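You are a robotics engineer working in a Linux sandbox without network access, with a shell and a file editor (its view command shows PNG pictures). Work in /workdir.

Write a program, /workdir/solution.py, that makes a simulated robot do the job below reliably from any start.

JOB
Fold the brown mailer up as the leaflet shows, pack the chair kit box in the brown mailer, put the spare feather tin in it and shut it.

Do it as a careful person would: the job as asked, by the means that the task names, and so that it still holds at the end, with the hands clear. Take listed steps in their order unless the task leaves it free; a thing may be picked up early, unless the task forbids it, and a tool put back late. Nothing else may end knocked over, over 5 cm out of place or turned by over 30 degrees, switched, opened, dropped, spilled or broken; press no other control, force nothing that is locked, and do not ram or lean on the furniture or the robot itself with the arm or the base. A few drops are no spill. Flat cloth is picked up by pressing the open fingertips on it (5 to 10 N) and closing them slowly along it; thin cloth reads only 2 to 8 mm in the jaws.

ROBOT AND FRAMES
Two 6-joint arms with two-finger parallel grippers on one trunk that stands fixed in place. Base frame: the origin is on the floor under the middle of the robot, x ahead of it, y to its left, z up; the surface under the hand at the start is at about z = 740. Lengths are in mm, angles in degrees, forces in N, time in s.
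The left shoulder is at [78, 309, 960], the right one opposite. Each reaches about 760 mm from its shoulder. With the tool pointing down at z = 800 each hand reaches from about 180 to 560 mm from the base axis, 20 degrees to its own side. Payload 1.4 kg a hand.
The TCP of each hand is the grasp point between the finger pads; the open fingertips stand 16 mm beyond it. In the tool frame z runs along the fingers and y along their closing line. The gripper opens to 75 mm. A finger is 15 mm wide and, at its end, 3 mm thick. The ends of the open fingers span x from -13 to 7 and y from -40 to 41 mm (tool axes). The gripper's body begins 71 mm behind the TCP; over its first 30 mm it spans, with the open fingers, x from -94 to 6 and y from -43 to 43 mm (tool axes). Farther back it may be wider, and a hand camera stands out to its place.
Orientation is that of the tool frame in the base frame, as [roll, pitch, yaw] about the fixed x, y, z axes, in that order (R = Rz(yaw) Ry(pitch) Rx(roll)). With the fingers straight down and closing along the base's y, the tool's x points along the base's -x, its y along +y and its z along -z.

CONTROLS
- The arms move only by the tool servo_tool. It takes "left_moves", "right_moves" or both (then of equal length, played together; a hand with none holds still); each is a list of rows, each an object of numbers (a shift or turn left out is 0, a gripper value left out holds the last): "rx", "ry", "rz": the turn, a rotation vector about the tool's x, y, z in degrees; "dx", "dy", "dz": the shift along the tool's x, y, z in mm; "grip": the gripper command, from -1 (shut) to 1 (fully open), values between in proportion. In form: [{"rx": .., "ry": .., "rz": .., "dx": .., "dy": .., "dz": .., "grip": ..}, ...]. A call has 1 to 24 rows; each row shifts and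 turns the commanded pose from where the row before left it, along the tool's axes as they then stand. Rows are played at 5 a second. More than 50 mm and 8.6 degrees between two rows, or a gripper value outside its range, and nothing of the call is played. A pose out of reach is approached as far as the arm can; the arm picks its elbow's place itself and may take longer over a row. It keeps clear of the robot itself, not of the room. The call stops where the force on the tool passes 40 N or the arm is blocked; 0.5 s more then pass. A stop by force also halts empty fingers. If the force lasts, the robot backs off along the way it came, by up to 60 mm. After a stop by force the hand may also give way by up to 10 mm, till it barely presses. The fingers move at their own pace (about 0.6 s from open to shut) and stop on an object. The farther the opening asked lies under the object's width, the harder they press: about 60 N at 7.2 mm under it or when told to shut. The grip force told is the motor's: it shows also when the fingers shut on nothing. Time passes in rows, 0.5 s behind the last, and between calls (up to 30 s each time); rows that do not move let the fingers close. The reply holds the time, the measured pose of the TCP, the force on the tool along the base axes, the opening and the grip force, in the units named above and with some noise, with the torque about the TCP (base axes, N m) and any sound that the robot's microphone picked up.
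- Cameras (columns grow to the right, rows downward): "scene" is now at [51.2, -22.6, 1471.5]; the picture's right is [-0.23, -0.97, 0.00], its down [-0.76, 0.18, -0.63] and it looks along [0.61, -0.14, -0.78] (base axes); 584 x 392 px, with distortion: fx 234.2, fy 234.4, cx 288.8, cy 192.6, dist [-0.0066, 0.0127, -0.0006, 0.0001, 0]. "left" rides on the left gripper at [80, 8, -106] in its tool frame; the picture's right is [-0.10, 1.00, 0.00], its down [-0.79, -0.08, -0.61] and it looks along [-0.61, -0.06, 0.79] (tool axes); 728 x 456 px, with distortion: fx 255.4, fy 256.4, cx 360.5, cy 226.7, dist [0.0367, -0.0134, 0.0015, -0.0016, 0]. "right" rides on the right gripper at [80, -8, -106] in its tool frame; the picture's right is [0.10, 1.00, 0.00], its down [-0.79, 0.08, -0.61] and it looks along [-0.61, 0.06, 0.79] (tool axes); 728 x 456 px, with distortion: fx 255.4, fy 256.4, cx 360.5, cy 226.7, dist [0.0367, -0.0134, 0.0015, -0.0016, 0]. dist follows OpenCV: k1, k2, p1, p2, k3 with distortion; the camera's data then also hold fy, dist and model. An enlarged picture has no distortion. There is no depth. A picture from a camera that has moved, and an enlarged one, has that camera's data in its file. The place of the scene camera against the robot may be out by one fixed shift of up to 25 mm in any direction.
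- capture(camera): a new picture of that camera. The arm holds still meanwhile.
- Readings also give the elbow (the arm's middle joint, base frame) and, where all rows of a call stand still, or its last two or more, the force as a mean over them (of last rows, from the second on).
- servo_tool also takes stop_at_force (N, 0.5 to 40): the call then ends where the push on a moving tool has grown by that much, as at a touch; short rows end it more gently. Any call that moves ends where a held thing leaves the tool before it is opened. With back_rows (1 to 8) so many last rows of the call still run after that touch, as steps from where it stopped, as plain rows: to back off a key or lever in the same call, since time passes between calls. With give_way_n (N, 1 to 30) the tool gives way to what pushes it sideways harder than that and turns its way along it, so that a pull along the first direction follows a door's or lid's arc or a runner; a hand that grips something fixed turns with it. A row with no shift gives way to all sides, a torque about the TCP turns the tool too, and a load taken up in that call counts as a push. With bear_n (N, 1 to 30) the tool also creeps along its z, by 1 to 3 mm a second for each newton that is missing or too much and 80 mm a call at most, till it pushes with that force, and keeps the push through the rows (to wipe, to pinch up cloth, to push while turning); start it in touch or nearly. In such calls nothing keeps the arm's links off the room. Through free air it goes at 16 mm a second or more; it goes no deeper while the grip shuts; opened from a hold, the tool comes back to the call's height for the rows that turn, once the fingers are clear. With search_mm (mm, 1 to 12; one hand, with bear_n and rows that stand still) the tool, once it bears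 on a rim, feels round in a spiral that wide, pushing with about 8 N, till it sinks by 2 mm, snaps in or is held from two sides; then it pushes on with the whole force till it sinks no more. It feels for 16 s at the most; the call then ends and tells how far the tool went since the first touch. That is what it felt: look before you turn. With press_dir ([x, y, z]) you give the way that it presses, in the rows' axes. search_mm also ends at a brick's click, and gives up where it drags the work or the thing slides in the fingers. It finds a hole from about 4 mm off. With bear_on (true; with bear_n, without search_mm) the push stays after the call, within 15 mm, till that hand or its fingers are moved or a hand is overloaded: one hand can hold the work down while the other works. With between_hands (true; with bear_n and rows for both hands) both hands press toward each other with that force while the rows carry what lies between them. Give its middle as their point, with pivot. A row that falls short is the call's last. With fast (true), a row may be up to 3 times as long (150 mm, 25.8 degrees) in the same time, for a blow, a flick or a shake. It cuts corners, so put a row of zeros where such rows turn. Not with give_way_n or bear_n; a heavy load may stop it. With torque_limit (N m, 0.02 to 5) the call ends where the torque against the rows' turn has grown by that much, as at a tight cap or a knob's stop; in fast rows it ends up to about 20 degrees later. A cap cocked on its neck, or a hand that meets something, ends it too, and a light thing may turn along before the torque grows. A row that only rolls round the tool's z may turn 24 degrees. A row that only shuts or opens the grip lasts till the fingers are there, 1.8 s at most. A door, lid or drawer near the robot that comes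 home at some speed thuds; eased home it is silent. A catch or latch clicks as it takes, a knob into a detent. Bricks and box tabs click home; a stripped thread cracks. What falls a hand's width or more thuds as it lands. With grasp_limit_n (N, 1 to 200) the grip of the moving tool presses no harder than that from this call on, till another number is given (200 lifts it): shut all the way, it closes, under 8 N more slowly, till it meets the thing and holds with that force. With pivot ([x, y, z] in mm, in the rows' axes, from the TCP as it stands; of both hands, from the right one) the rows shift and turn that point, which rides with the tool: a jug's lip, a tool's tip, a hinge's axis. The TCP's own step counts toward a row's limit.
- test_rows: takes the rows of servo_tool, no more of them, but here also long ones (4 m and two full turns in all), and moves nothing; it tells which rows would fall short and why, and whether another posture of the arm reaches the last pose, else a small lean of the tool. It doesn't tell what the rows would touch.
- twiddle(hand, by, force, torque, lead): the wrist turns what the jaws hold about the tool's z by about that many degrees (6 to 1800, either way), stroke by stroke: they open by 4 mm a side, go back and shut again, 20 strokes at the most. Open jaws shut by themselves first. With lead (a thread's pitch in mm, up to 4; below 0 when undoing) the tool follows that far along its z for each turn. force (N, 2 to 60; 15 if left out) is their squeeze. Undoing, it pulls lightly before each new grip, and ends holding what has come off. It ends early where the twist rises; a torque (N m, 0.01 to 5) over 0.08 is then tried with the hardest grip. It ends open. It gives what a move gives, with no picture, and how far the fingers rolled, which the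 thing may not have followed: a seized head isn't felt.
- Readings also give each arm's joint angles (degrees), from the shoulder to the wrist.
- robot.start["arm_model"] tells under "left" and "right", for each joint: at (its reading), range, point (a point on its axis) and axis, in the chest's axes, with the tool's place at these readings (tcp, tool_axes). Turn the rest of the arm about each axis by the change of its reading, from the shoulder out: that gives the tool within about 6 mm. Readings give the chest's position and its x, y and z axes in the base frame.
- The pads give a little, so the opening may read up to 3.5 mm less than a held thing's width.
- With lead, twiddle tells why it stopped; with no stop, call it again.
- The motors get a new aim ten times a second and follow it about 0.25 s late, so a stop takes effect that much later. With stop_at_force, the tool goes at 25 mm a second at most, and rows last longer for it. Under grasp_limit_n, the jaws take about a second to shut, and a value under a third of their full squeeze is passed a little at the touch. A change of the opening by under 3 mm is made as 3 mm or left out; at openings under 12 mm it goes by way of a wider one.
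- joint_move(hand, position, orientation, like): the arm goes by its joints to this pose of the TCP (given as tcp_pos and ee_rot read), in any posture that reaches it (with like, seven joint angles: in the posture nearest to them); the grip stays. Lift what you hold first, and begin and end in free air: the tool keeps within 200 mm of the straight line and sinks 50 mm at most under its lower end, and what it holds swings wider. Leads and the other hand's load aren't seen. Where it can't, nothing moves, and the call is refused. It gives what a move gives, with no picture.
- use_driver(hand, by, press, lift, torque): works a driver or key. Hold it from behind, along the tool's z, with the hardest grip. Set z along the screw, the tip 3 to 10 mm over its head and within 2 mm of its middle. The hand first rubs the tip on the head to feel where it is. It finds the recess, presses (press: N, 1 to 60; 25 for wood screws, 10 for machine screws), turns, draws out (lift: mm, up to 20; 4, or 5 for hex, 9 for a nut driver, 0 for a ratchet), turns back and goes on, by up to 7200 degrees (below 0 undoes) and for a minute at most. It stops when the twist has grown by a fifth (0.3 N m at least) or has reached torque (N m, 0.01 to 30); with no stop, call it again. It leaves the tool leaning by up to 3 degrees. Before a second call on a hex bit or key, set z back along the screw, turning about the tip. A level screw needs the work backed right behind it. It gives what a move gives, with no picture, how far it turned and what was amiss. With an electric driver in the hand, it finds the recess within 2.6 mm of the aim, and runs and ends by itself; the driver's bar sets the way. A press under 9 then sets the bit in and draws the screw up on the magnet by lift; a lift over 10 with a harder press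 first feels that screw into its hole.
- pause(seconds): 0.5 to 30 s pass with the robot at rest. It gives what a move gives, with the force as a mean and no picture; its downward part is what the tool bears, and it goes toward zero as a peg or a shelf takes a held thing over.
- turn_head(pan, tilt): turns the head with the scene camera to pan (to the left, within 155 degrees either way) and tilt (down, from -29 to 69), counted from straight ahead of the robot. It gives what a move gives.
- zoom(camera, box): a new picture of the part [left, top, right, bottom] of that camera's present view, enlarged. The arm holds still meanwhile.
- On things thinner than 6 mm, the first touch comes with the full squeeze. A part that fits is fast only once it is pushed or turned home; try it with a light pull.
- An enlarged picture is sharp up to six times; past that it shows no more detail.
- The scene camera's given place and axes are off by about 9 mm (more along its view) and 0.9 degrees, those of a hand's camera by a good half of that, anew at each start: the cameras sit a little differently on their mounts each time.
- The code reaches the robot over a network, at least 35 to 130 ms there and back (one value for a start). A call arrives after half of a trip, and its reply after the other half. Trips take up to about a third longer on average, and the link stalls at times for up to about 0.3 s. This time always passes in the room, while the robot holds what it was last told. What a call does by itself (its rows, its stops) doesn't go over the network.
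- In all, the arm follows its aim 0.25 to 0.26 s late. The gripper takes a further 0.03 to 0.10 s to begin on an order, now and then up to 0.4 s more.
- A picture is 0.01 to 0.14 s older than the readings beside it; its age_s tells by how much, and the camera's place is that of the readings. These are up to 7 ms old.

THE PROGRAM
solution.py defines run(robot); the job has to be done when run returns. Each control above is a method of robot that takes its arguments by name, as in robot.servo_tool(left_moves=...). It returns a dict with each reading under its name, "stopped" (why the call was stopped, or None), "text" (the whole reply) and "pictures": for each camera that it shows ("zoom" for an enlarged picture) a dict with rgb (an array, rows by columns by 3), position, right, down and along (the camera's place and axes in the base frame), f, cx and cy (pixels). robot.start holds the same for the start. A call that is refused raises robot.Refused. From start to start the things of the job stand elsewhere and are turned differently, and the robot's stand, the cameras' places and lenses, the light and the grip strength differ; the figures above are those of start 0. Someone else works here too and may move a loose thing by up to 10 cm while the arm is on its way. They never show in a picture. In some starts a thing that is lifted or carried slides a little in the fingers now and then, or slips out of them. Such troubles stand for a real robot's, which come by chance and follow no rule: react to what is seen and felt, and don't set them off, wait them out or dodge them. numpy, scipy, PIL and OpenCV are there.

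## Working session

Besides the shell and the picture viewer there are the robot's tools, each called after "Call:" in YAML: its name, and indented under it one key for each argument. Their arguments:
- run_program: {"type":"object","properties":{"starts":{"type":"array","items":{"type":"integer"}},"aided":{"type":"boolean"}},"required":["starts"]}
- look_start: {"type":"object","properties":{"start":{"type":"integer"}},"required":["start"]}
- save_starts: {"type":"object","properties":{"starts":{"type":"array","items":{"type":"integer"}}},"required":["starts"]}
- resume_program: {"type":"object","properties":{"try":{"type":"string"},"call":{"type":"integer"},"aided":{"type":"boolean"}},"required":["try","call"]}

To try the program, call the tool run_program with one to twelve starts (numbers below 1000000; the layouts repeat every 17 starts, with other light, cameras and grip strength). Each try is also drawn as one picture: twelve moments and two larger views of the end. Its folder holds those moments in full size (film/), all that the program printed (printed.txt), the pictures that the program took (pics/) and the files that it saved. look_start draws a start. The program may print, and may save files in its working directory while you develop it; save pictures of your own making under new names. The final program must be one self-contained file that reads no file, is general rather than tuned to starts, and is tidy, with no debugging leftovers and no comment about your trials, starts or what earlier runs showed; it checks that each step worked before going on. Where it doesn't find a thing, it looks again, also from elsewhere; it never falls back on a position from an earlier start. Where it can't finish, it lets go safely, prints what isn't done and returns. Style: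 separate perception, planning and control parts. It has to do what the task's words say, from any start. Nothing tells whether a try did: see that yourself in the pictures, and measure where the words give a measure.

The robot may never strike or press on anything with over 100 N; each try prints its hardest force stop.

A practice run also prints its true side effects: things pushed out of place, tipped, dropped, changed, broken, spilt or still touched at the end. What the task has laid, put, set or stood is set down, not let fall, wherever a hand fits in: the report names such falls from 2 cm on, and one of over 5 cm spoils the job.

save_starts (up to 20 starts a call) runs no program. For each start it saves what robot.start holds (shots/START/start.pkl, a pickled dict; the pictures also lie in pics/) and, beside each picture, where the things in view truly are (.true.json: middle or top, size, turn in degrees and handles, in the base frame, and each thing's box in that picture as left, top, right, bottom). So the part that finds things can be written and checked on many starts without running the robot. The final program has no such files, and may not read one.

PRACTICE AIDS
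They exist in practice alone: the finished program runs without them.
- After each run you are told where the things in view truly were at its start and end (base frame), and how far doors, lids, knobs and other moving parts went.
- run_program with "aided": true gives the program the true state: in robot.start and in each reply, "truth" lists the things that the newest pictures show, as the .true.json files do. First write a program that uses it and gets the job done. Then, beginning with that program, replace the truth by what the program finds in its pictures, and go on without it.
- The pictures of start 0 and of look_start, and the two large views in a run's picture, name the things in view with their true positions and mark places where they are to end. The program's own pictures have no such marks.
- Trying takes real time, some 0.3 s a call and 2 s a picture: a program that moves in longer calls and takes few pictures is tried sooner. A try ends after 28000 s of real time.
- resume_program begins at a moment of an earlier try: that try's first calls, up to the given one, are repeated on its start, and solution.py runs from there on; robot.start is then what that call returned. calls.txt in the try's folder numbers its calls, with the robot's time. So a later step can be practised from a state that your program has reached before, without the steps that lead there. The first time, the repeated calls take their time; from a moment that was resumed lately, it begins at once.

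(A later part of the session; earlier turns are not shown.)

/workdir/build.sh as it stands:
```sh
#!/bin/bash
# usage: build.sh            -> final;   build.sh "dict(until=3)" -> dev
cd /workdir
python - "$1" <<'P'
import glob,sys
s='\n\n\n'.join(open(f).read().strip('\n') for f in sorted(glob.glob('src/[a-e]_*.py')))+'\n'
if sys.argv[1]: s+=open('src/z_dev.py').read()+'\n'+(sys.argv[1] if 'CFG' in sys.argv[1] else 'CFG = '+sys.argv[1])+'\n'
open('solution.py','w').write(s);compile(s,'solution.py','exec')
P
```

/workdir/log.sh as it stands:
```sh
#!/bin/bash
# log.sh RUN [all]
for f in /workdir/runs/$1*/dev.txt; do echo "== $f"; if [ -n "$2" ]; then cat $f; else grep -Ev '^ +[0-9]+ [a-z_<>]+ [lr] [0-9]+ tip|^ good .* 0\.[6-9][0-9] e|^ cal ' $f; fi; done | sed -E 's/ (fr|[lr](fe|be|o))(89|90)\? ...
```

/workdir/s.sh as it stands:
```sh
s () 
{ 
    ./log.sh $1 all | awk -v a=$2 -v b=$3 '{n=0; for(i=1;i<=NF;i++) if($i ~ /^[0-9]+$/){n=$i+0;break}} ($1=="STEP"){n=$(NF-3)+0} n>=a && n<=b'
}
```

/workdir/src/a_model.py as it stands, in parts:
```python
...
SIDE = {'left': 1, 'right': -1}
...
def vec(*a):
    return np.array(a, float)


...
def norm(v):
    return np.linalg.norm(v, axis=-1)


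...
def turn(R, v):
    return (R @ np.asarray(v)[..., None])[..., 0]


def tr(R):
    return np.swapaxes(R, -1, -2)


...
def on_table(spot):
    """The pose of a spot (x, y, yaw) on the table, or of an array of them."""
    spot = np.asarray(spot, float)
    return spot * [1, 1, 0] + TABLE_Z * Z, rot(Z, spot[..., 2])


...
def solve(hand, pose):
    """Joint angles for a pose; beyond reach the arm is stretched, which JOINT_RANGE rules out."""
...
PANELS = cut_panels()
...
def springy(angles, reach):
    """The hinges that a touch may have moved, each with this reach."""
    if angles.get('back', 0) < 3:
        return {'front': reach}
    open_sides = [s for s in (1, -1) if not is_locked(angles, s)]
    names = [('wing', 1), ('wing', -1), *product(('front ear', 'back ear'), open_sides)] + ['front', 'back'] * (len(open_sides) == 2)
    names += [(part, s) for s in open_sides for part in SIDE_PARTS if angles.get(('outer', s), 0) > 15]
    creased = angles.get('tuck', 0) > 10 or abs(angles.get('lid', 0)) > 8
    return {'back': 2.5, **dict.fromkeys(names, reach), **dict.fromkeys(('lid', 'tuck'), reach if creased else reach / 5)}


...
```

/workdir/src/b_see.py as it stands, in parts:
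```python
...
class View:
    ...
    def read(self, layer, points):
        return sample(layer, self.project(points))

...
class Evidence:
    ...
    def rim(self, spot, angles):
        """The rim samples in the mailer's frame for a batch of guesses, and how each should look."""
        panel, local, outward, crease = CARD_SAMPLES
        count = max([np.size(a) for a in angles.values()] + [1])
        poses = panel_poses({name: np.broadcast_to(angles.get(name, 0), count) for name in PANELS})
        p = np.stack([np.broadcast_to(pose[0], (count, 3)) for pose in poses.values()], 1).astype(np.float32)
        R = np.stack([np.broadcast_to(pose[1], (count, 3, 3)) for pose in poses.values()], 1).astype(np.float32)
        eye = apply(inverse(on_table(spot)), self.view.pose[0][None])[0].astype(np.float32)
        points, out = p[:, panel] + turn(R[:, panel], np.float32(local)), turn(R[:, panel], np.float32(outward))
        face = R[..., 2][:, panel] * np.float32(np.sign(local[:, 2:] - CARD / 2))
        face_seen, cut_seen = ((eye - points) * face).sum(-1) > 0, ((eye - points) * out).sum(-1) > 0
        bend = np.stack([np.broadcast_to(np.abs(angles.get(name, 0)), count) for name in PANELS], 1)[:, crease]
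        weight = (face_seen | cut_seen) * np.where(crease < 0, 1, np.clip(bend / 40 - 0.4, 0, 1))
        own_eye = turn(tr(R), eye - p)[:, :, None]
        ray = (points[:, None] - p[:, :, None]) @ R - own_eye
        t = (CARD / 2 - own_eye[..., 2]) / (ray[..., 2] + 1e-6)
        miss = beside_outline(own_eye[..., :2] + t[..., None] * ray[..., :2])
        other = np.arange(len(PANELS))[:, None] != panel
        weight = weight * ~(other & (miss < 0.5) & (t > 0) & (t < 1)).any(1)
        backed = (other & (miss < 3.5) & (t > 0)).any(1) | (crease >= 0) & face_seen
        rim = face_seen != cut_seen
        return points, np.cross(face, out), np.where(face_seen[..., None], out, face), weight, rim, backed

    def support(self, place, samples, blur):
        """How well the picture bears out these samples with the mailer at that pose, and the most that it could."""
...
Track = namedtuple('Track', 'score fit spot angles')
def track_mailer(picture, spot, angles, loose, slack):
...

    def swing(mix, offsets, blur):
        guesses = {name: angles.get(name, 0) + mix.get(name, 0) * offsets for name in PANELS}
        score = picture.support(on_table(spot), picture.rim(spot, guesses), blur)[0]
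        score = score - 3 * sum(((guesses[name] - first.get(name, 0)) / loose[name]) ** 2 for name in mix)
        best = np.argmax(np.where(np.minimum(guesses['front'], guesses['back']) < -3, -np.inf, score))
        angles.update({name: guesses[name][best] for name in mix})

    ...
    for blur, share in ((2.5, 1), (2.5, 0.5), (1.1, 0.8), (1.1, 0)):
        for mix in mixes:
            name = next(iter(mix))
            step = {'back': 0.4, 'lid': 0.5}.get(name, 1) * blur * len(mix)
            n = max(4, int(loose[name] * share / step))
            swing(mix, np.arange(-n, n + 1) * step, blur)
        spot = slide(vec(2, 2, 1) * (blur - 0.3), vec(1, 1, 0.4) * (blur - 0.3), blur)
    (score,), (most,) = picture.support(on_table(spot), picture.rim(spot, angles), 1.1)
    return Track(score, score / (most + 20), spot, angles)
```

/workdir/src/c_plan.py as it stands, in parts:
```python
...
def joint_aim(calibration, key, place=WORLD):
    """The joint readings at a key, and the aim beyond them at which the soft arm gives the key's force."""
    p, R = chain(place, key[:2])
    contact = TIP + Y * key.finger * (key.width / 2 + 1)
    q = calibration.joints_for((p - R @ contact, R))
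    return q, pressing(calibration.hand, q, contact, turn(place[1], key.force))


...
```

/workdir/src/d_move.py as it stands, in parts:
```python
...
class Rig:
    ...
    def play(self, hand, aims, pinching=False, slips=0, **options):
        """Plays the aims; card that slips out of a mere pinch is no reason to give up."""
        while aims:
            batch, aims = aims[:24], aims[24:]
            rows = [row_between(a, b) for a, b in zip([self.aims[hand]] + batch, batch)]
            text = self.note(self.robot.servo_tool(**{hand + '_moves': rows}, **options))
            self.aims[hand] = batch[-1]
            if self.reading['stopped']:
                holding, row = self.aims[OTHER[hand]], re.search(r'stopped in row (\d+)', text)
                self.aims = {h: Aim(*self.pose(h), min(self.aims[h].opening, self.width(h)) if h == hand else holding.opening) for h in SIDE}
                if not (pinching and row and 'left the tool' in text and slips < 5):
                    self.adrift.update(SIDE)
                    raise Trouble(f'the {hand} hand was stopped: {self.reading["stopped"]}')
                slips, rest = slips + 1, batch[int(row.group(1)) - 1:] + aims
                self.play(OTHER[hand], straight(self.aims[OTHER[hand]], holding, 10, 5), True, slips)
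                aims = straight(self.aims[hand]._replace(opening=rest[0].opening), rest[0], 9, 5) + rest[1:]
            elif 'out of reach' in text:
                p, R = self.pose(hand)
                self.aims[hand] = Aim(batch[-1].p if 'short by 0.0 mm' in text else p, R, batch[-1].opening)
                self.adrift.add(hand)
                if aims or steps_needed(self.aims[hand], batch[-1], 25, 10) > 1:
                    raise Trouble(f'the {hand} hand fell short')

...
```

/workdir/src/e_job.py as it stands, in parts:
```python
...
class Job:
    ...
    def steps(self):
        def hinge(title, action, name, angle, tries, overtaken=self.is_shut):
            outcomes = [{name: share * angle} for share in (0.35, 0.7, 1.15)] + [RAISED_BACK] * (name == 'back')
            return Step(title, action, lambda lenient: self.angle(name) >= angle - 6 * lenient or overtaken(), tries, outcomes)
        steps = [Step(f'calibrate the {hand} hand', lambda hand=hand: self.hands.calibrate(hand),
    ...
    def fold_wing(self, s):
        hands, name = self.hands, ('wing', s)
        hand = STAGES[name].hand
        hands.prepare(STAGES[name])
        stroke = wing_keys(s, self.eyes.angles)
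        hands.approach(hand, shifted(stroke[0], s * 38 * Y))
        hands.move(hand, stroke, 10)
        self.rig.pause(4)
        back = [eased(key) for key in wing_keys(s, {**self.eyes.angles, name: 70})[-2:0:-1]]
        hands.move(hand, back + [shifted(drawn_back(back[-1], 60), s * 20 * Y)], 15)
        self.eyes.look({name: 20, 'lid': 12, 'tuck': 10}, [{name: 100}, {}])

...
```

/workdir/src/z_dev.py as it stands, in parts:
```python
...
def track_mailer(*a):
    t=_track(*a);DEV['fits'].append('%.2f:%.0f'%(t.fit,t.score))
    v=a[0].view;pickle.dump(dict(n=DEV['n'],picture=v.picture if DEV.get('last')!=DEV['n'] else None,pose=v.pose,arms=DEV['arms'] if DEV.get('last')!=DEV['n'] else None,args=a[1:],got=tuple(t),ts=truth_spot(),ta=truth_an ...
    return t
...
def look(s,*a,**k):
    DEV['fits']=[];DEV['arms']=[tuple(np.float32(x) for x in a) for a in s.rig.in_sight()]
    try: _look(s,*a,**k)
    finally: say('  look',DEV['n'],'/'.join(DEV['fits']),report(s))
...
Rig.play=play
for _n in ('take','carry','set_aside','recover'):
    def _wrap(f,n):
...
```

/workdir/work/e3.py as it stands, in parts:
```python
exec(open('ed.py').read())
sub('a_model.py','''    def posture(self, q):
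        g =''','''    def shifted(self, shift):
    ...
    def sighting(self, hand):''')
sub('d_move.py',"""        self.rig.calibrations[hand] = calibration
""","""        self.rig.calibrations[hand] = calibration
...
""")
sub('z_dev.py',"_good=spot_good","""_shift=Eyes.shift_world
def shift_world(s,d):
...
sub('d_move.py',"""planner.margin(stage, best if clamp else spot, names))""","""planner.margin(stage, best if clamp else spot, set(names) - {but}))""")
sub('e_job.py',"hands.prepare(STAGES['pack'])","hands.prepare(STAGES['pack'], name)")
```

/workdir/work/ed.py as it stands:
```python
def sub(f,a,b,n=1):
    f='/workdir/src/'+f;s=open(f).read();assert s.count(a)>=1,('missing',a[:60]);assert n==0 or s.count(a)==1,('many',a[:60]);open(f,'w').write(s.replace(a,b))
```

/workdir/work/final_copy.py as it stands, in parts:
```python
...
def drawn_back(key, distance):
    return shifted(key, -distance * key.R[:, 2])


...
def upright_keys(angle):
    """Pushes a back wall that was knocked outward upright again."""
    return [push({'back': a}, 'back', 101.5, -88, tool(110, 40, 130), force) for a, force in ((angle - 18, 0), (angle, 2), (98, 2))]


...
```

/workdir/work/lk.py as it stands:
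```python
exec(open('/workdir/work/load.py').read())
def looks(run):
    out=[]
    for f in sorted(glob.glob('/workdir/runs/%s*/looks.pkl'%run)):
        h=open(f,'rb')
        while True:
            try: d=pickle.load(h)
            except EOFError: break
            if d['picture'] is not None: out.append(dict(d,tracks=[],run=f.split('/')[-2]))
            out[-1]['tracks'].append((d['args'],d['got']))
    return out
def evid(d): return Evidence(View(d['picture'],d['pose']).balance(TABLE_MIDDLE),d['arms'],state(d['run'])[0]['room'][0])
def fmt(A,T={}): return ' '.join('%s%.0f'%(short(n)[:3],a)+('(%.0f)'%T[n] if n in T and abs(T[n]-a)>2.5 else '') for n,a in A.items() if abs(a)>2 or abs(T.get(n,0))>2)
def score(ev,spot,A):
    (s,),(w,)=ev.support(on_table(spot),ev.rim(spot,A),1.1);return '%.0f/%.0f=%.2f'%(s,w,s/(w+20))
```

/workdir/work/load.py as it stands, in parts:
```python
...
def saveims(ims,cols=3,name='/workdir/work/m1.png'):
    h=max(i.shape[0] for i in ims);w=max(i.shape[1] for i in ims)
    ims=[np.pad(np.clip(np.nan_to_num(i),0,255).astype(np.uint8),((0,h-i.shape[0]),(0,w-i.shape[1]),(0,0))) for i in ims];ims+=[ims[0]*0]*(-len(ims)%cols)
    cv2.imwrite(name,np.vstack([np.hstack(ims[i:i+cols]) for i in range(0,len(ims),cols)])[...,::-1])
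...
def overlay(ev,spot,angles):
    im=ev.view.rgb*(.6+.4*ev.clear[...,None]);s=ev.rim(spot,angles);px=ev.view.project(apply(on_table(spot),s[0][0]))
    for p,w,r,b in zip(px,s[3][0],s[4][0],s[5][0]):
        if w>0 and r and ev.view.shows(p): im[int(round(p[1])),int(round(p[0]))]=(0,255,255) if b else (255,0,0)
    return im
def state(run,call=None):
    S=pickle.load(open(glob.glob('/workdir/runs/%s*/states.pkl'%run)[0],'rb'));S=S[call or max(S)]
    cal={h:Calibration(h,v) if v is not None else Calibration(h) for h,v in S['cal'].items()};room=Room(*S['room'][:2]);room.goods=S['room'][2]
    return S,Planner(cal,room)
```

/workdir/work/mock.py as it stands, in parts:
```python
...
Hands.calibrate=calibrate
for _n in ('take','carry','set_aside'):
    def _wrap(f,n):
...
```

```bash
cd /workdir/work; cat > e4.py <<'E'
exec(open('ed.py').read())
sub('d_move.py',"""                if not (pinching and row and 'left the tool' in text and slips < 5):
                    self.adrift.update(SIDE)
""","""                self.adrift.update(SIDE)
                if not (pinching and row and 'left the tool' in text and slips < 5):
""")
sub('e_job.py',"angle - 6 * lenient or overtaken()","angle - 10 * lenient or overtaken()")
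sub('b_see.py',"""        own_eye = turn(tr(R), eye - p)[:, :, None]
""","""        own_eye = turn(tr(R), eye - p)[:, :, None]
        # A wing that is seen edge-on must not profit from the lid's rim, which it then covers.
        facing = np.abs(own_eye[..., 0, 2]) / norm(own_eye[..., 0, :])
        weight = weight * np.where([name[0] == 'wing' for name in PANELS], np.minimum(facing / 0.1, 1), 1)[:, panel]
""")
sub('z_dev.py',"for _n in ('take','carry','set_aside','recover'):","for _n in ('take','carry','set_aside'):")
E
python e4.py; cat > t1.py <<'E'
exec(open('lk.py').read())
for run in ('107_start35','105_start17'):
 for d in looks(run):
  if d['n']>315 and d['tracks'][0][1][3].get(('wing',1),0)>50:
    ev=evid(d);got=d['tracks'][0][1];spot,A=got[2],dict(got[3])
    print(d['n'],d['ta'].get(('wing',1)),[int(ev.support(on_table(spot),ev.rim(spot,{**A,('wing',1):w}),1.1)[0][0]) for w in range(60,125,4)], track_mailer(ev,spot,{**A,('wing',1):100},{('wing',1):20,'lid':12,'tuck':10,'back':2.5},(12,4)).angles['wing',1])
E
timeout 300 python t1.py
```

```text
322 100.2 [99, 101, 102, 105, 115, 131, 153, 144, 142, 145, 147, 143, 141, 140, 140, 140, 139] 84.0
327 103.0 [102, 104, 106, 108, 118, 134, 155, 147, 144, 147, 146, 148, 143, 142, 142, 142, 141] 83.9
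332 103.5 [103, 106, 107, 109, 119, 136, 161, 151, 148, 151, 148, 152, 148, 147, 146, 147, 146] 83.9
337 103.6 [99, 101, 102, 105, 115, 132, 157, 145, 142, 144, 142, 145, 143, 140, 140, 141, 140] 83.9
342 None [154, 156, 156, 160, 169, 184, 206, 197, 194, 198, 196, 200, 195, 193, 193, 193, 191] 85.0
346 103.5 [94, 94, 94, 94, 94, 94, 94, 94, 94, 94, 94, 94, 94, 94, 94, 94, 94] 100.0
350 103.5 [116, 116, 116, 116, 116, 116, 116, 116, 116, 116, 116, 116, 116, 116, 116, 116, 116] 100.0
355 103.5 [117, 117, 117, 117, 117, 117, 117, 117, 117, 117, 117, 117, 117, 117, 117, 117, 117] 100.0
343 100.2 [100, 103, 105, 108, 115, 130, 154, 144, 141, 141, 146, 143, 139, 139, 140, 139, 139] 83.9
348 None [146, 148, 150, 152, 160, 174, 200, 191, 188, 186, 192, 189, 186, 186, 186, 186, 185] 85.0
352 100.1 [92, 92, 92, 92, 92, 92, 92, 92, 92, 92, 92, 92, 92, 92, 92, 92, 92] 100.0
356 100.1 [113, 113, 113, 113, 113, 113, 113, 113, 112, 113, 113, 113, 113, 113, 113, 113, 113] 100.0
361 100.1 [111, 111, 111, 111, 111, 111, 111, 111, 110, 111, 111, 111, 111, 111, 111, 111, 111] 100.0
366 None [139, 140, 143, 145, 151, 166, 195, 185, 181, 179, 185, 184, 180, 179, 179, 181, 180] 85.0
369 100.1 [139, 141, 144, 146, 152, 167, 194, 185, 183, 179, 185, 183, 180, 178, 179, 178, 179] 85.0
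377 None [102, 105, 107, 112, 116, 121, 120, 121, 127, 126, 130, 131, 124, 124, 125, 125, 125] 101.4
```

```bash
cd /workdir/work; cat > e5.py <<'E'
exec(open('ed.py').read())
sub('b_see.py',"""        # A wing that is seen edge-on must not profit from the lid's rim, which it then covers.
        facing = np.abs(own_eye[..., 0, 2]) / norm(own_eye[..., 0, :])
        weight = weight * np.where([name[0] == 'wing' for name in PANELS], np.minimum(facing / 0.1, 1), 1)[:, panel]
""","")
sub('b_see.py',"""    def swing(mix, offsets, blur):
""","""    def unlikelihood(guess):
        return 3 * sum(((guess.get(name, 0) - first.get(name, 0)) / loose[name]) ** 2 for name in loose)

    def swing(mix, offsets, blur):
""")
sub('b_see.py',"""        score = picture.support(on_table(spot), picture.rim(spot, guesses), blur)[0]
        score = score - 3 * sum(((guesses[name] - first.get(name, 0)) / loose[name]) ** 2 for name in mix)
""","""        score = picture.support(on_table(spot), picture.rim(spot, guesses), blur)[0] - unlikelihood(guesses)
""")
sub('b_see.py',"return Track(score, score / (most + 20), spot, angles)","return Track(score - unlikelihood(angles), score / (most + 20), spot, angles)")
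sub('a_model.py',"""    names = [('wing', 1), ('wing', -1), *product(('front ear', 'back ear'), open_sides)] + ['front', 'back'] * (len(open_sides) == 2)
""","""    names = [*product(('front ear', 'back ear'), open_sides)] + ['front', 'back'] * (len(open_sides) == 2)
""")
sub('a_model.py',"""    return {'back': 2.5, **dict""","""    wings = {('wing', s): reach if angles.get(('wing', s), 0) < 90 else reach / 3 for s in (1, -1)}
    return {'back': 2.5, **wings, **dict""")
sub('e_job.py',"self.eyes.look({name: 20, 'lid': 12, 'tuck': 10}, [{name: 100}, {}])","self.eyes.look({name: 6, 'lid': 12, 'tuck': 10}, [{name: 101}, {name: 55}, {}])")
E
python e5.py; cat > t1.py <<'E'
exec(open('lk.py').read())
for run in ('107_start35','105_start17'):
 for d in looks(run):
  if d['n'] in (322,327,342,343,348,366) and d['tracks'][0][1][3].get(('wing',1),0)>50:
    ev=evid(d);got=d['tracks'][0][1];spot,A=got[2],dict(got[3])
    print(d['n'],d['ta'].get(('wing',1)),[(round(t.angles['wing',1]),round(t.score)) for g in (101,55,3) for t in [track_mailer(ev,spot,{**A,('wing',1):g},{('wing',1):6,'lid':12,'tuck':10,'back':2.5},(12,4))]])
E
timeout 300 python t1.py; cd ..; ./build.sh "dict(fails=6)"
```

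```text
322 100.2 [(102, 148), (56, 98), (6, 104)]
327 103.0 [(104, 150), (59, 104), (3, 108)]
342 None [(104, 200), (55, 153), (-2, 157)]
343 100.2 [(101, 147), (58, 99), (-1, 107)]
348 None [(101, 192), (56, 145), (-1, 152)]
366 None [(102, 186), (55, 138), (-1, 147)]
```

Call:
run_program:
  starts: [51,53,39,40]
  aided: true

```text
start 51: the program ran to its end; ended at 715 s after 327 calls; force stops 1, the hardest at 40 N; side effects: none; picture: runs/108_start51/film.png
truly, at the start (base frame, mm): brown mailer middle [408.0, -193.0, 741.0], turned -100.0 degrees; chair kit box middle [512.0, 184.0, 751.0], turned -18.0 degrees; brown mailer inside top [412.0, -193.0, 743.0], turned -100.0 degrees; spare feather tin middle [347.0, 88.0, 749.0], turned -21.0 degrees; brown mailer front wall middle [326.0, -178.0, 741.0], turned to 0.0 degrees (shut 90.0, open 0.0); brown mailer right front ear middle [306.0, -299.0, 741.0], turned to -0.0 degrees (shut 90.0, open 0.0); brown mailer left front ear middle [349.0, -58.0, 741.0], turned to -0.0 degrees (shut 90.0, open 0.0); brown mailer right outer wall middle [384.0, -327.0, 741.0], turned to -0.0 degrees (shut 90.0, open 0.0); brown mailer left outer wall middle [433.0, -59.0, 741.0], turned to -0.0 degrees (shut 90.0, open 0.0); brown mailer right wall top middle [378.0, -362.0, 741.0], turned to -0.0 degrees (shut 90.0, open 0.0); brown mailer back wall middle [491.0, -208.0, 741.0], turned to -0.0 degrees (shut 90.0, open 0.0); brown mailer left wall top middle [439.0, -24.0, 741.0], turned to -0.0 degrees (shut 90.0, open 0.0); brown mailer right inner wall middle [372.0, -396.0, 741.0], turned to -0.0 degrees (shut 90.0, open 0.0); brown mailer right back ear middle [468.0, -328.0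, 741.0], turned to 0.0 degrees (shut 90.0, open 0.0); brown mailer left back ear middle [511.0, -87.0, 741.0], turned to 0.0 degrees (shut 90.0, open 0.0); brown mailer left inner wall middle [445.0, 11.0, 741.0], turned to -0.0 degrees (shut 90.0, open 0.0)
truly, at the end (base frame, mm): brown mailer middle [354.0, -87.0, 741.0], turned -57.0 degrees; chair kit box middle [476.0, 300.0, 751.0], turned -19.0 degrees; brown mailer inside top [358.0, -85.0, 743.0], turned -57.0 degrees; spare feather tin middle [362.0, 256.0, 749.0], turned -21.0 degrees; brown mailer right wall top middle [409.0, -171.0, 807.0], turned to 80.3 degrees (shut 90.0, open 0.0)
truly, parts that move: brown mailer front wall turns from 90 (shut) to 0 (open) degrees: 0 at the start, 0 to 126.7 on the way, 89.5 at the end; brown mailer right front ear turns from 90 (shut) to 0 (open) degrees: -0 at the start, -0 to 150.2 on the way, 89.5 at the end; brown mailer left front ear turns from 90 (shut) to 0 (open) degrees: -0 at the start, -0 to 149.7 on the way, 89.5 at the end; brown mailer right outer wall turns from 90 (shut) to 0 (open) degrees: -0 at the start, -0.5 to 90.4 on the way, 89.6 at the end; brown mailer left outer wall turns from 90 (shut) to 0 (open) degrees: -0 at the start, -0.1 to 90.4 on the way, 89.6 at the end; brown mailer right wall top turns from 90 (shut) to 0 (open) degrees: -0 at the start, -0 to 97.8 on the way, 80.3 at the end; brown mailer back wall turns from 90 (shut) to 0 (open) degrees: -0 at the start, -0.5 to 160.6 on the way, 89.1 at the end; brown mailer left wall top turns from 90 (shut) to 0 (open) degrees: -0 at the start, -0.1 to 98.6 on the way, 81.8 at the end
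0 1 2 Trouble in the step "fold the front wall up": the right hand was stopped: stopped in row 5 (right hand): the force on the tool passed its limit at 40 N (the readings are from after the stop); the commanded pose is now the measured one
2 2 2 2 2 3 4 5 6 7 8 9 10 11 11 11 11 11 TODO ['pack the kit']

start 53: the program ran to its end; ended at 922 s after 383 calls; force stops 0; side effects: none; picture: runs/108_start53/film.png
truly, at the start (base frame, mm): brown mailer middle [306.0, -139.0, 741.0], turned -99.0 degrees; chair kit box middle [374.0, 238.0, 751.0], turned 49.0 degrees; brown mailer inside top [310.0, -140.0, 743.0], turned -99.0 degrees; spare feather tin middle [234.0, 107.0, 749.0], turned 80.0 degrees; brown mailer left inner wall middle [338.0, 65.0, 741.0], turned to 0.0 degrees (shut 90.0, open 0.0); brown mailer left wall top middle [332.0, 31.0, 741.0], turned to 0.0 degrees (shut 90.0, open 0.0); brown mailer front wall middle [223.0, -126.0, 741.0], turned to -0.0 degrees (shut 90.0, open 0.0); brown mailer left outer wall middle [327.0, -5.0, 741.0], turned to 0.0 degrees (shut 90.0, open 0.0); brown mailer back wall middle [389.0, -152.0, 741.0], turned to -0.0 degrees (shut 90.0, open 0.0); brown mailer right outer wall middle [285.0, -273.0, 741.0], turned to -0.0 degrees (shut 90.0, open 0.0); brown mailer left front ear middle [243.0, -5.0, 741.0], turned to -0.0 degrees (shut 90.0, open 0.0); brown mailer right front ear middle [206.0, -247.0, 742.0], turned to 0.0 degrees (shut 90.0, open 0.0); brown mailer right back ear middle [369.0, -273.0, 742.0], turned to 0.0 degrees (shut 90.0, open 0.0); brown mailer right wall top middle [280.0, -309.0, 741.0], turned to 0.0 degrees (shut 90.0, open 0.0); brown mailer left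 back ear middle [406.0, -31.0, 741.0], turned to 0.0 degrees (shut 90.0, open 0.0); brown mailer lid middle [471.0, -165.0, 741.0], turned to -0.0 degrees (shut 90.0, open 0.0)
truly, at the end (base frame, mm): brown mailer middle [360.0, -70.0, 741.0], turned -73.0 degrees; chair kit box middle [365.0, -94.0, 754.0], turned -72.0 degrees; brown mailer inside top [363.0, -69.0, 743.0], turned -73.0 degrees; spare feather tin middle [341.0, -14.0, 752.0], turned 122.0 degrees; brown mailer right front ear middle [360.0, -174.0, 773.0], turned to 89.4 degrees (shut 90.0, open 0.0); brown mailer right wall top middle [388.0, -166.0, 807.0], turned to 83.3 degrees (shut 90.0, open 0.0); brown mailer right outer wall middle [389.0, -169.0, 774.0], turned to 89.6 degrees (shut 90.0, open 0.0)
truly, parts that move: brown mailer left inner wall turns from 90 (shut) to 0 (open) degrees: 0 at the start, -0.1 to 108.4 on the way, 97.3 at the end; brown mailer left wall top turns from 90 (shut) to 0 (open) degrees: 0 at the start, -0.1 to 99.2 on the way, 82 at the end; brown mailer front wall turns from 90 (shut) to 0 (open) degrees: -0 at the start, -0 to 126.2 on the way, 89.2 at the end; brown mailer left outer wall turns from 90 (shut) to 0 (open) degrees: 0 at the start, -0.1 to 90.4 on the way, 89.6 at the end; brown mailer back wall turns from 90 (shut) to 0 (open) degrees: -0 at the start, -0.4 to 160.5 on the way, 91.2 at the end; brown mailer right outer wall turns from 90 (shut) to 0 (open) degrees: -0 at the start, -0 to 90.4 on the way, 89.6 at the end; brown mailer left front ear turns from 90 (shut) to 0 (open) degrees: -0 at the start, -0 to 150.9 on the way, 89.5 at the end; brown mailer right front ear turns from 90 (shut) to 0 (open) degrees: 0 at the start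, 0 to 151.7 on the way, 89.4 at the end
0 1 2 2 2 2 2 3 4 5 6 7 8 9 10 11 12 12 13 14 15 DONE []

start 39: the program ran to its end; ended at 431 s after 183 calls; force stops 0; side effects: none; picture: runs/108_start39/film.png
truly, at the start (base frame, mm): brown mailer middle [333.0, -86.0, 741.0], turned -104.0 degrees; chair kit box middle [415.0, 236.0, 751.0], turned 153.0 degrees; brown mailer inside top [337.0, -87.0, 743.0], turned -104.0 degrees; spare feather tin middle [224.0, 109.0, 749.0], turned 67.0 degrees; brown mailer right back ear middle [383.0, -225.0, 741.0], turned to 0.0 degrees (shut 90.0, open 0.0); brown mailer right outer wall middle [300.0, -218.0, 741.0], turned to -0.0 degrees (shut 90.0, open 0.0); brown mailer back wall middle [415.0, -107.0, 741.0], turned to -0.0 degrees (shut 90.0, open 0.0); brown mailer right wall top middle [291.0, -253.0, 741.0], turned to -0.0 degrees (shut 90.0, open 0.0); brown mailer right lid wing middle [466.0, -239.0, 741.0], turned to 0.0 degrees (shut 90.0, open 0.0); brown mailer left inner wall middle [384.0, 114.0, 741.0], turned to -0.0 degrees (shut 90.0, open 0.0); brown mailer lid middle [494.0, -127.0, 741.0], turned to -0.0 degrees (shut 90.0, open 0.0); brown mailer right front ear middle [223.0, -185.0, 741.0], turned to -0.0 degrees (shut 90.0, open 0.0); brown mailer right inner wall middle [282.0, -287.0, 741.0], turned to -0.0 degrees (shut 90.0, open 0.0); brown mailer left front ear middle [283.0, 53.0, 741.0], turned to -0.0 degrees (shut 90.0, open 0.0); brown mailer left wall top middle [375.0, 80.0, 741.0], turned to -0.0 degrees (shut 90.0, open 0.0); brown mailer front wall middle [252.0, -66.0, 741.0], turned to 0.0 degrees (shut 90.0, open 0.0)
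truly, at the end (base frame, mm): brown mailer middle [399.0, -125.0, 741.0], turned -92.0 degrees; chair kit box middle [415.0, 236.0, 751.0], turned 153.0 degrees; brown mailer inside top [403.0, -126.0, 743.0], turned -92.0 degrees; spare feather tin middle [224.0, 109.0, 749.0], turned 67.0 degrees; brown mailer right lid wing middle [445.0, -243.0, 856.0], turned to 0.8 degrees (shut 90.0, open 0.0); brown mailer right back ear middle [424.0, -227.0, 772.0], turned to 88.8 degrees (shut 90.0, open 0.0); brown mailer right inner wall middle [392.0, -332.0, 742.0], turned to -0.0 degrees (shut 90.0, open 0.0); brown mailer right wall top middle [393.0, -297.0, 742.0], turned to 0.0 degrees (shut 90.0, open 0.0); brown mailer right outer wall middle [395.0, -261.0, 742.0], turned to 0.3 degrees (shut 90.0, open 0.0); brown mailer lid middle [450.0, -127.0, 856.0], turned to 0.2 degrees (shut 90.0, open 0.0); brown mailer right front ear middle [357.0, -225.0, 778.0], turned to 88.0 degrees (shut 90.0, open 0.0); brown mailer tuck flap middle [449.0, -127.0, 935.0], turned to 0.3 degrees (shut 90.0, open 0.0); brown mailer back wall middle [451.0, -127.0, 774.0], turned to 90.5 degrees (shut 90.0, open 0.0); brown mailer front wall middle [338.0, -123.0, 772.0], turned to 72.8 degrees (shut 90.0, open 0.0); brown mailer left lid wing middle [453.0, -11.0, 856.0], turned to 0.8 degrees (shut 90.0, open 0.0); brown mailer left back ear middle [463.0, -7.0, 773.0], turned to -21.6 degrees (shut 90.0, open 0.0)
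truly, parts that move: brown mailer right back ear turns from 90 (shut) to 0 (open) degrees: 0 at the start, -60.8 to 152.3 on the way, 88.8 at the end; brown mailer right outer wall turns from 90 (shut) to 0 (open) degrees: -0 at the start, -0 to 0.5 on the way, 0.3 at the end; brown mailer back wall turns from 90 (shut) to 0 (open) degrees: -0 at the start, -0.1 to 157.8 on the way, 90.5 at the end; brown mailer right wall top turns from 90 (shut) to 0 (open) degrees: -0 at the start, -0.1 to -0 on the way, 0 at the end; brown mailer right lid wing turns from 90 (shut) to 0 (open) degrees: 0 at the start, 0 to 1.3 on the way, 0.8 at the end; brown mailer left inner wall turns from 90 (shut) to 0 (open) degrees: -0 at the start, -0 to 0.3 on the way, 0.2 at the end; brown mailer lid turns from 90 (shut) to 0 (open) degrees: -0 at the start, -2.4 to 8.4 on the way, 0.2 at the end; brown mailer right front ear turns from 90 (shut) to 0 (open) degrees: -0 at the start, -0 to 151.3 on the way, 88 at the end
0 1 2 2 2 2 2 3 4 5 6 Trouble in the step "lock the right wall": the mailer does not look as expected
GAVE UP the right hand fell short

start 40: the program ran to its end; ended at 867 s after 375 calls; force stops 0; side effects: none; picture: runs/108_start40/film.png
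truly, at the start (base frame, mm): brown mailer middle [439.0, -318.0, 741.0], turned -112.0 degrees; chair kit box middle [381.0, 185.0, 751.0], turned 158.0 degrees; brown mailer inside top [442.0, -320.0, 743.0], turned -112.0 degrees; spare feather tin middle [475.0, -39.0, 749.0], turned -115.0 degrees; brown mailer right inner wall middle [361.0, -510.0, 741.0], turned to -0.0 degrees (shut 90.0, open 0.0); brown mailer right wall top middle [374.0, -478.0, 741.0], turned to -0.0 degrees (shut 90.0, open 0.0); brown mailer right front ear middle [316.0, -401.0, 741.0], turned to -0.0 degrees (shut 90.0, open 0.0); brown mailer right outer wall middle [388.0, -444.0, 741.0], turned to -0.0 degrees (shut 90.0, open 0.0); brown mailer right back ear middle [469.0, -463.0, 741.0], turned to 0.0 degrees (shut 90.0, open 0.0); brown mailer right lid wing middle [549.0, -488.0, 741.0], turned to 0.0 degrees (shut 90.0, open 0.0); brown mailer front wall middle [361.0, -287.0, 741.0], turned to 0.0 degrees (shut 90.0, open 0.0); brown mailer back wall middle [517.0, -350.0, 741.0], turned to -0.0 degrees (shut 90.0, open 0.0)
truly, at the end (base frame, mm): brown mailer middle [344.0, -51.0, 741.0], turned -73.0 degrees; spare feather tin middle [327.0, 1.0, 752.0], turned -96.0 degrees
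truly, parts that move: brown mailer right inner wall turns from 90 (shut) to 0 (open) degrees: -0 at the start, -0.1 to 110.1 on the way, 98.4 at the end; brown mailer right wall top turns from 90 (shut) to 0 (open) degrees: -0 at the start, -0.1 to 98.2 on the way, 80.9 at the end; brown mailer right front ear turns from 90 (shut) to 0 (open) degrees: -0 at the start, -0 to 154.6 on the way, 89.5 at the end; brown mailer right outer wall turns from 90 (shut) to 0 (open) degrees: -0 at the start, -0 to 90.4 on the way, 89.6 at the end; brown mailer right back ear turns from 90 (shut) to 0 (open) degrees: 0 at the start, -71.3 to 144.1 on the way, 89.5 at the end; brown mailer right lid wing turns from 90 (shut) to 0 (open) degrees: 0 at the start, 0 to 172 on the way, 99.9 at the end; brown mailer front wall turns from 90 (shut) to 0 (open) degrees: 0 at the start, 0 to 109.4 on the way, 89.2 at the end; brown mailer back wall turns from 90 (shut) to 0 (open) degrees: -0 at the start, -0.2 to 160.6 on the way, 91.2 at the end
0 1 2 2 2 2 2 3 4 5 6 7 8 9 10 11 12 13 14 15 DONE []
```

```bash
cd /workdir; ./brief.sh 108; . s.sh; s 108_start39 168 190 | cut -c1-190
```

```text
== /workdir/runs/108_start39/dev.txt
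survey [326.6 -78 -14.6] leaflet [500 356 1] table [150 -500] {kit: [410 , 242.5, -27 ], tin: [219., 117., 0]}
 [0@8] [1@36] [2@62]  [2@80] [2@88] [2@95] [2@102] [3@110] C [4@146] [5@159] [6@165] C {177 0.15 e[0.5 0.8 1 ] ba76(92)} 
  TROUBLE 177 the mailer does not look as expected ['roll_side_flap', 'set_back_wall_upright', 'look', 'look']
GAVE UP the right hand fell short
END 183 430.8 real 494 [386 -126 -2] e[0.5 0.1 0.5] fr72 ba90 li2 lbe-29-22 lw41 rfe90 rbe90 rw2
== /workdir/runs/108_start40/dev.txt
survey [438.4 -322 -21.9] leaflet [588 142 4] table [255 -705] {kit: [380.5, 179.5, -22 ], tin: [473.5, -44 , 0 ]}
 [0@8] [1@35] [2@63] [2@81] [2@99] [2@106] [2@113] aside-tin [3@135] aside-tin C {173 0.41 e[5.3 -2.1 -1.1] } [4@192] [5@205] C [6@213] C slip@228 click [7@238] [8@256] [9@262] C slip@272 click [10@282] [11@291] C [12@312] [13@325] C [14@338] [15@356] C slip@368 
END 375 867.2 real 1087 [344 -52 17] e[0.6 -0.9 0.2] fr90 ba91 li86 tu88 lfe90 lbe90 lo90 lt82 li97 lw90 rfe90 rbe90 ro90 rt82 ri97 rw90
== /workdir/runs/108_start51/dev.txt
survey [402.6 -202 -9.5] leaflet [606 222 3] table [300 -610] {kit: [502., 175., -18], tin: [338.5, 77 , 0 ]}
 [0@8] [1@35] [2@65]  
  TROUBLE 69 the right hand was stopped: stopped in row 5 (right hand): the force on the tool passed its limit at 40 N  ['crack_front_wall', 'grip', 'play', 'play']
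  [2@75] [2@93] [2@100] [2@107] [2@114] [3@122] aside-tin C [4@170] [5@183] C [6@191] C click [7@214] [8@231] [9@237] C click [10@256] [11@265] C aside-kit [11@283] aside-kit [11@294] aside-kit [11@305] aside-kit [11@316] aside-kit 
END 327 714.0 real 843 [354 -85 34] e[-1.2 -1.2 0.4] fr90? ba89? li-23? tu65? lfe90? lbe90? lo90? lt82? li97? rfe90 rbe90? ro90? rt82 ri97?
== /workdir/runs/108_start53/dev.txt
survey [300.7 -147.6 -8.4] leaflet [480 188 0] table [155 -660] {kit: [366 , 228.5, 49 ], tin: [227.5, 97 , 0 ]}
 [0@8] [1@34] [2@60] [2@83] [2@101] [2@107] [2@113] [3@121] [4@155] C [5@170] C [6@179] click [7@201] C [8@221] aside-tin aside-tin C [9@263] C click [10@280] [11@289] C [12@311] [12@324] [13@337] C [14@350] [15@368] 
END 383 921.5 real 1112 [356 -69 17] e[-1.5 -0.1 -0.4] fr90? ba91? li90? tu88? lfe90? lbe90? lo90? lt82? li97? lw90? rfe90 rbe90? ro90 rt82 ri97? rw90?
 168 approach r 2 tip [-147 -418 300] lead [1 -3 -2] 0.1 F [-3 5 -4] w 0.0
 169 approach r 12 tip [94 -106 64] lead [-3 0 -0] 1.0 F [-9 1 1] w 0.0
 170 set_back_wall_upright r 11 tip [56 -89 50] lead [-12 1 1] 2.8 F [11 -2 -2] w 0.0
 172 set_back_wall_upright r 9 tip [118 -119 66] lead [-23 0 12] 6.9 F [5 1 -5] w 0.0
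 look 177 0.14:42/0.08:24/0.15:43/0.08:25/0.14:40 [380 -125 -1] e[0.5 0.8 1 ] ba76(92) li4(0) lbe-29(-22) lw4(1) rbe88 rw2
TROUBLE 177 the mailer does not look as expected ['roll_side_flap', 'set_back_wall_upright', 'look', 'look']
 >> 178 right hand out of reach, approached as far as the arm can: row 10 (row 10: joint 4 at its end (1 is at the shoulder); short by 12.0 mm and 0.0 degrees)
 178 back_off r 12 tip [147 -135 77] lead [-0 -0 0] 0.0 F [-9 4 -4] w 0.0
 179 let_go l 24 tip [-70 64 85] lead [2 1 2] 0.6 F [1 -0 -3] w 71.7
 look 180 0.60:144/0.26:51/0.28:43 [386 -126 -2] e[0.5 0.1 0.5] fr72 ba90 li2 lbe-29(-22) lw4(1) rw2
 181 park l 2 tip [-77 62 146] lead [1 1 1] 0.5 F [-0 0 -1] w 71.7
 182 park l 19 tip [-199 635 245] lead [-2 1 -1] 0.3 F [3 4 2] w 71.7
 >> 183 right hand out of reach, approached as far as the arm can: row 2 (row 2: joint 4 at its end (1 is at the shoulder); short by 33.0 mm and 3.0 degrees)
 183 park r 12 tip [142 -183 109] lead [-0 -0 -0] 0.0 F [4 -0 -1] w 0.0
END 183 430.8 real 494 [386 -126 -2] e[0.5 0.1 0.5] fr72 ba90 li2 lbe-29(-22) lw4(1) rw2
```

View /workdir/runs/108_start53/film.png

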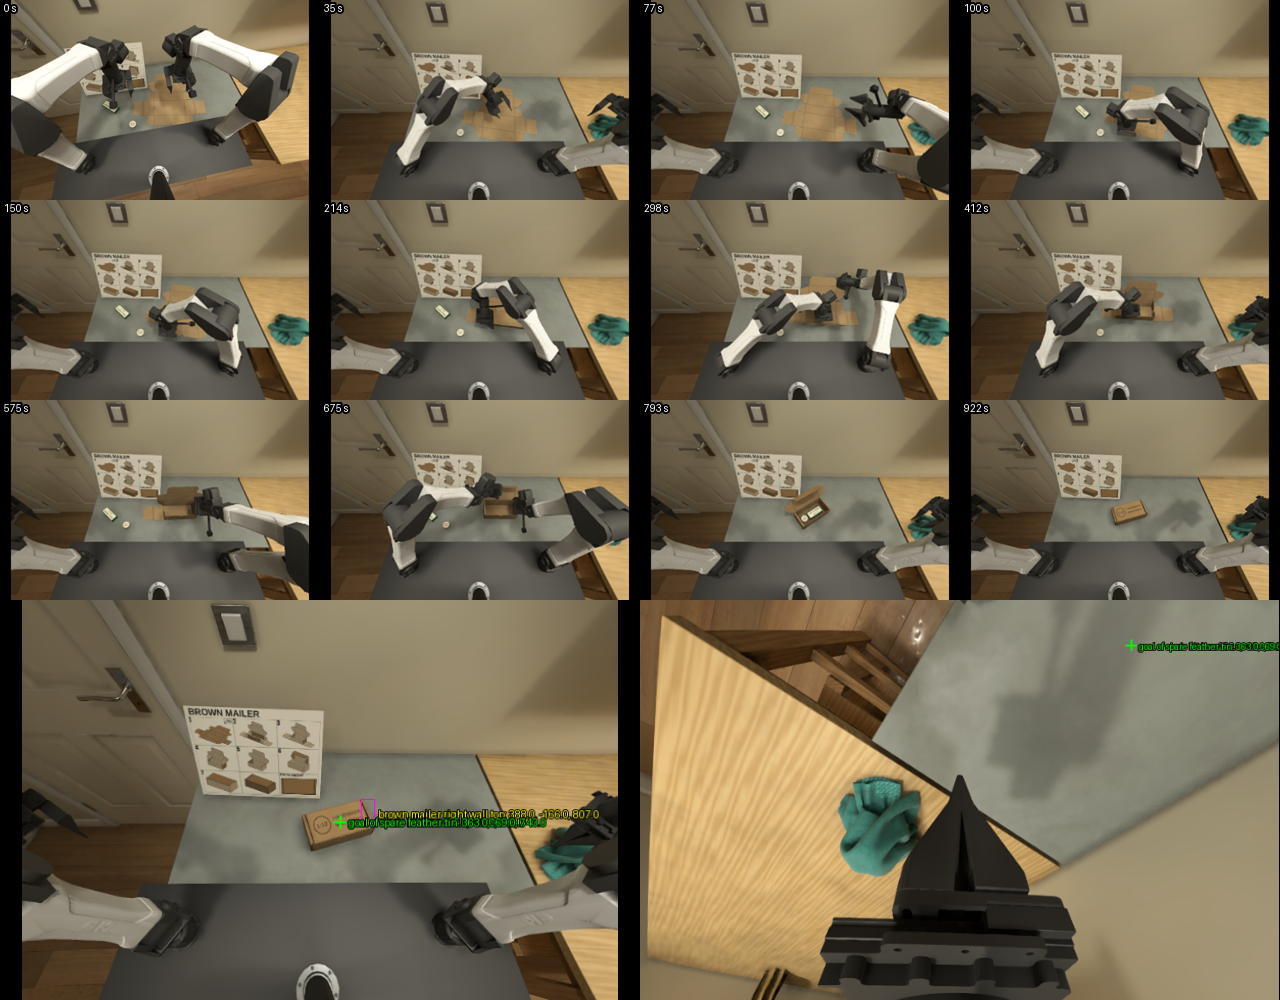

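```bash
cd /workdir/work; . ../s.sh; (cd ..; s 108_start39 159 168 | cut -c1-150; s 108_start40 356 375 | cut -c1-150); cat > t1.py <<'E'
exec(open('lk.py').read())
S,P=state('108_start39')
print(S['reading']['right_joint angles'],solve('right',(vec(*S['reading']['right_tcp_pos']),Rotation.from_euler('xyz',S['reading']['right_ee_rot'],degrees=True).as_matrix())),S['cal']['right'][[0,4]])
for spot in (vec(386,-126,-2),vec(366,-136,-3)):
  ks=upright_keys(84);ks=[drawn_back(ks[0],30)]+ks+[drawn_back(ks[0],50)]
  for k in ks: print(spot,*joint_aim(P.calibrations['right'],k,on_table(spot)))
L=[d for d in looks('108_start39') if d['n'] in (173,177)]
ims=[overlay(evid(d),d['ts'],d['ta']) for d in L]
d=looks('108_start40')[-1];ims.append(evid(d).view.rgb)
saveims(ims,3)
E
timeout 200 python t1.py
```

```text
 look 159 0.60:165/0.57:157/0.57:157 [347 -130 4] e[0.4 0.3 0.1] ba83 li5(0) lbe-29 lw4(1) rbe-29? rw2?
STEP 5 fold the right back ear in call 159 t=365.2 real 410 
 160 approach r 12 tip [91 -130 43] lead [2 -1 -2] 0.5 F [-5 1 2] w 0.0
 161 fold_ear r 23 tip [33 -71 24] lead [4 -2 -1] 0.9 F [-0 -1 -0] w 0.0
 163 fold_ear r 13 tip [19 -173 66] lead [0 -2 -4] 0.2 F [-2 2 1] w 0.0
 164 park r 11 tip [-163 -367 247] lead [-2 0 -2] 0.3 F [-3 3 -2] w 0.0
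 look 165 0.60:169/0.60:160/0.48:133 [346 -130 4] e[-0.4 0.3 0.1] ba76 li4(0) lbe-29 lw4(1) rbe88 rw2?
STEP 6 lock the right wall call 165 t=387.6 real 439 
 take 165 ('left', 'front', 62, 26, 0)
 carry 165 [383 -124 0]
 166 carry l 10 tip [-11 68 34] lead [-10 22 -27] 5.1 F [-1 -0 8] w 2.0
 look 167 0.58:180 [380 -125 -1] e[-0.5 0.8 0 ] ba76 li4(0) lbe-29(-22) lw4(1) rbe88 rw2?
 168 approach r 2 tip [-147 -418 300] lead [1 -3 -2] 0.1 F [-3 5 -4] w 0.0
 look 356 0.57:116/0.34:76/0.36:75 [362 -76 16] e[0.7 -0.4 -0.5] ba88 li-21? tu70? lw101 rw101
 take 356 ('left', 'front', 50, 26, 0)
 357 park r 17 tip [-268 -393 243] lead [-0 -2 2] 0.2 F [-0 1 -2] w 0.0
 carry 357 [342 -54 17]
 MOVED 358 chair kit box [368 -102 754] [-20 24 0]
 MOVED 358 spare feather tin [347 -25 753] [-22 23 -1]
 358 carry l 8 tip [-68 78 32] lead [-6 19 -19] 4.3 F [0 1 9] w 2.0
 look 359 0.55:111 [342 -53 17] e[1.4 -0.7 -0.4] ba89 li-21(-24) tu68? lw101 rw101?
 360 let_go l 13 tip [-54 52 84] lead [1 -2 3] 0.4 F [1 -0 -3] w 29.9
 361 park l 2 tip [-54 83 146] lead [0 -1 3] 0.4 F [-0 -3 -2] w 29.9
 362 park l 16 tip [40 579 243] lead [0 0 -0] 0.2 F [-5 -3 -4] w 29.9
 look 363 0.45:173 [342 -53 17] e[1.4 -0.7 -0.4] ba89 li-21 tu68 lw101 rw102
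 365 approach l 18 tip [94 2 222] lead [1 -2 -2] 0.3 F [-3 4 -3] w 51.7
 look 366 0.47:179 [342 -53 17] e[1.4 -0.7 -0.4] ba89 li-21(-24) tu68(72) lw101 rw102
 MOVED 368 chair kit box [348 -78 754] [6 -1 0]
 MOVED 368 spare feather tin [325 -2 752] [6 0 0]
 >> 368 stopped in row 9 (left hand): the held thing left the tool; the commanded pose is now the measured one
 369 shut_lid r 1 tip [-264 -417 245] lead [1 -1 0] 0.1 F [1 2 -2] w 0.0
 MOVED 370 chair kit box [354 -79 754] [-4 2 0]
 MOVED 370 spare feather tin [331 -2 752] [-5 3 0]
 370 shut_lid l 53 tip [-54 12 55] lead [-17 49 -48] 11.7 F [-3 3 18] w 75.1
 372 shut_lid l 14 tip [-59 4 125] lead [1 -4 6] 1.4 F [0 0 -1] w 75.1
 373 park l 19 tip [41 580 247] lead [-0 0 -4] 1.0 F [-2 -2 -1] w 75.1
 anchor 374 left [0.3 0.1 0.3] None
 look 375 0.43:134/0.42:120/0.21:50 [344 -52 17] e[0.6 -0.9 0.2] ba91 li86 tu88 lw90 rw90
END 375 867.2 real 1087 [344 -52 17] e[0.6 -0.9 0.2] ba91 li86 tu88 lw90 rw90
[-54.6, 9.3, 0.0, 89.4, 81.2, 89.9, 0.1] [-54.6   9.2  89.5  81.2  89.9   0.1] [[-0.2  0.3  0.1  3.1 -0.8  0.3]
 [ 3.8 -1.5  3.  -0.2 -1.  -0.3]]
[ 386. -126.   -2.] [-6.2 68.9 47.8 79.7 54.7  8.7] [-6.2 68.9 47.8 79.7 54.7  8.7]
[ 386. -126.   -2.] [-4.1 67.9 55.1 71.9 54.  11.1] [-4.1 67.9 55.1 71.9 54.  11.1]
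[ 386. -126.   -2.] [-4.2 63.2 63.1 68.7 54.  11. ] [-4.1 63.4 63.6 70.  54.2 10.9]
[ 386. -126.   -2.] [-4.3 60.  69.3 65.9 54.1 10.9] [-4.2 60.3 69.8 67.  54.4 10.8]
[ 386. -126.   -2.] [-7.6 70.5 41.1 85.7 55.2  7.1] [-7.6 70.5 41.1 85.7 55.2  7.1]
[ 366. -136.   -3.] [-8.2 62.2 61.3 73.6 55.1  7.6] [-8.2 62.2 61.3 73.6 55.1  7.6]
[ 366. -136.   -3.] [-6.  62.1 67.1 66.5 54.3 10.2] [-6.  62.1 67.1 66.5 54.3 10.2]
[ 366. -136.   -3.] [-6.1 58.1 73.6 64.1 54.3 10. ] [-6.  58.3 74.  65.4 54.5 10. ]
[ 366. -136.   -3.] [-6.2 55.2 78.8 61.7 54.4  9.9] [-6.1 55.6 79.3 62.9 54.7  9.8]
[ 366. -136.   -3.] [-9.6 62.8 56.5 78.7 55.6  6. ] [-9.6 62.8 56.5 78.7 55.6  6. ]
```

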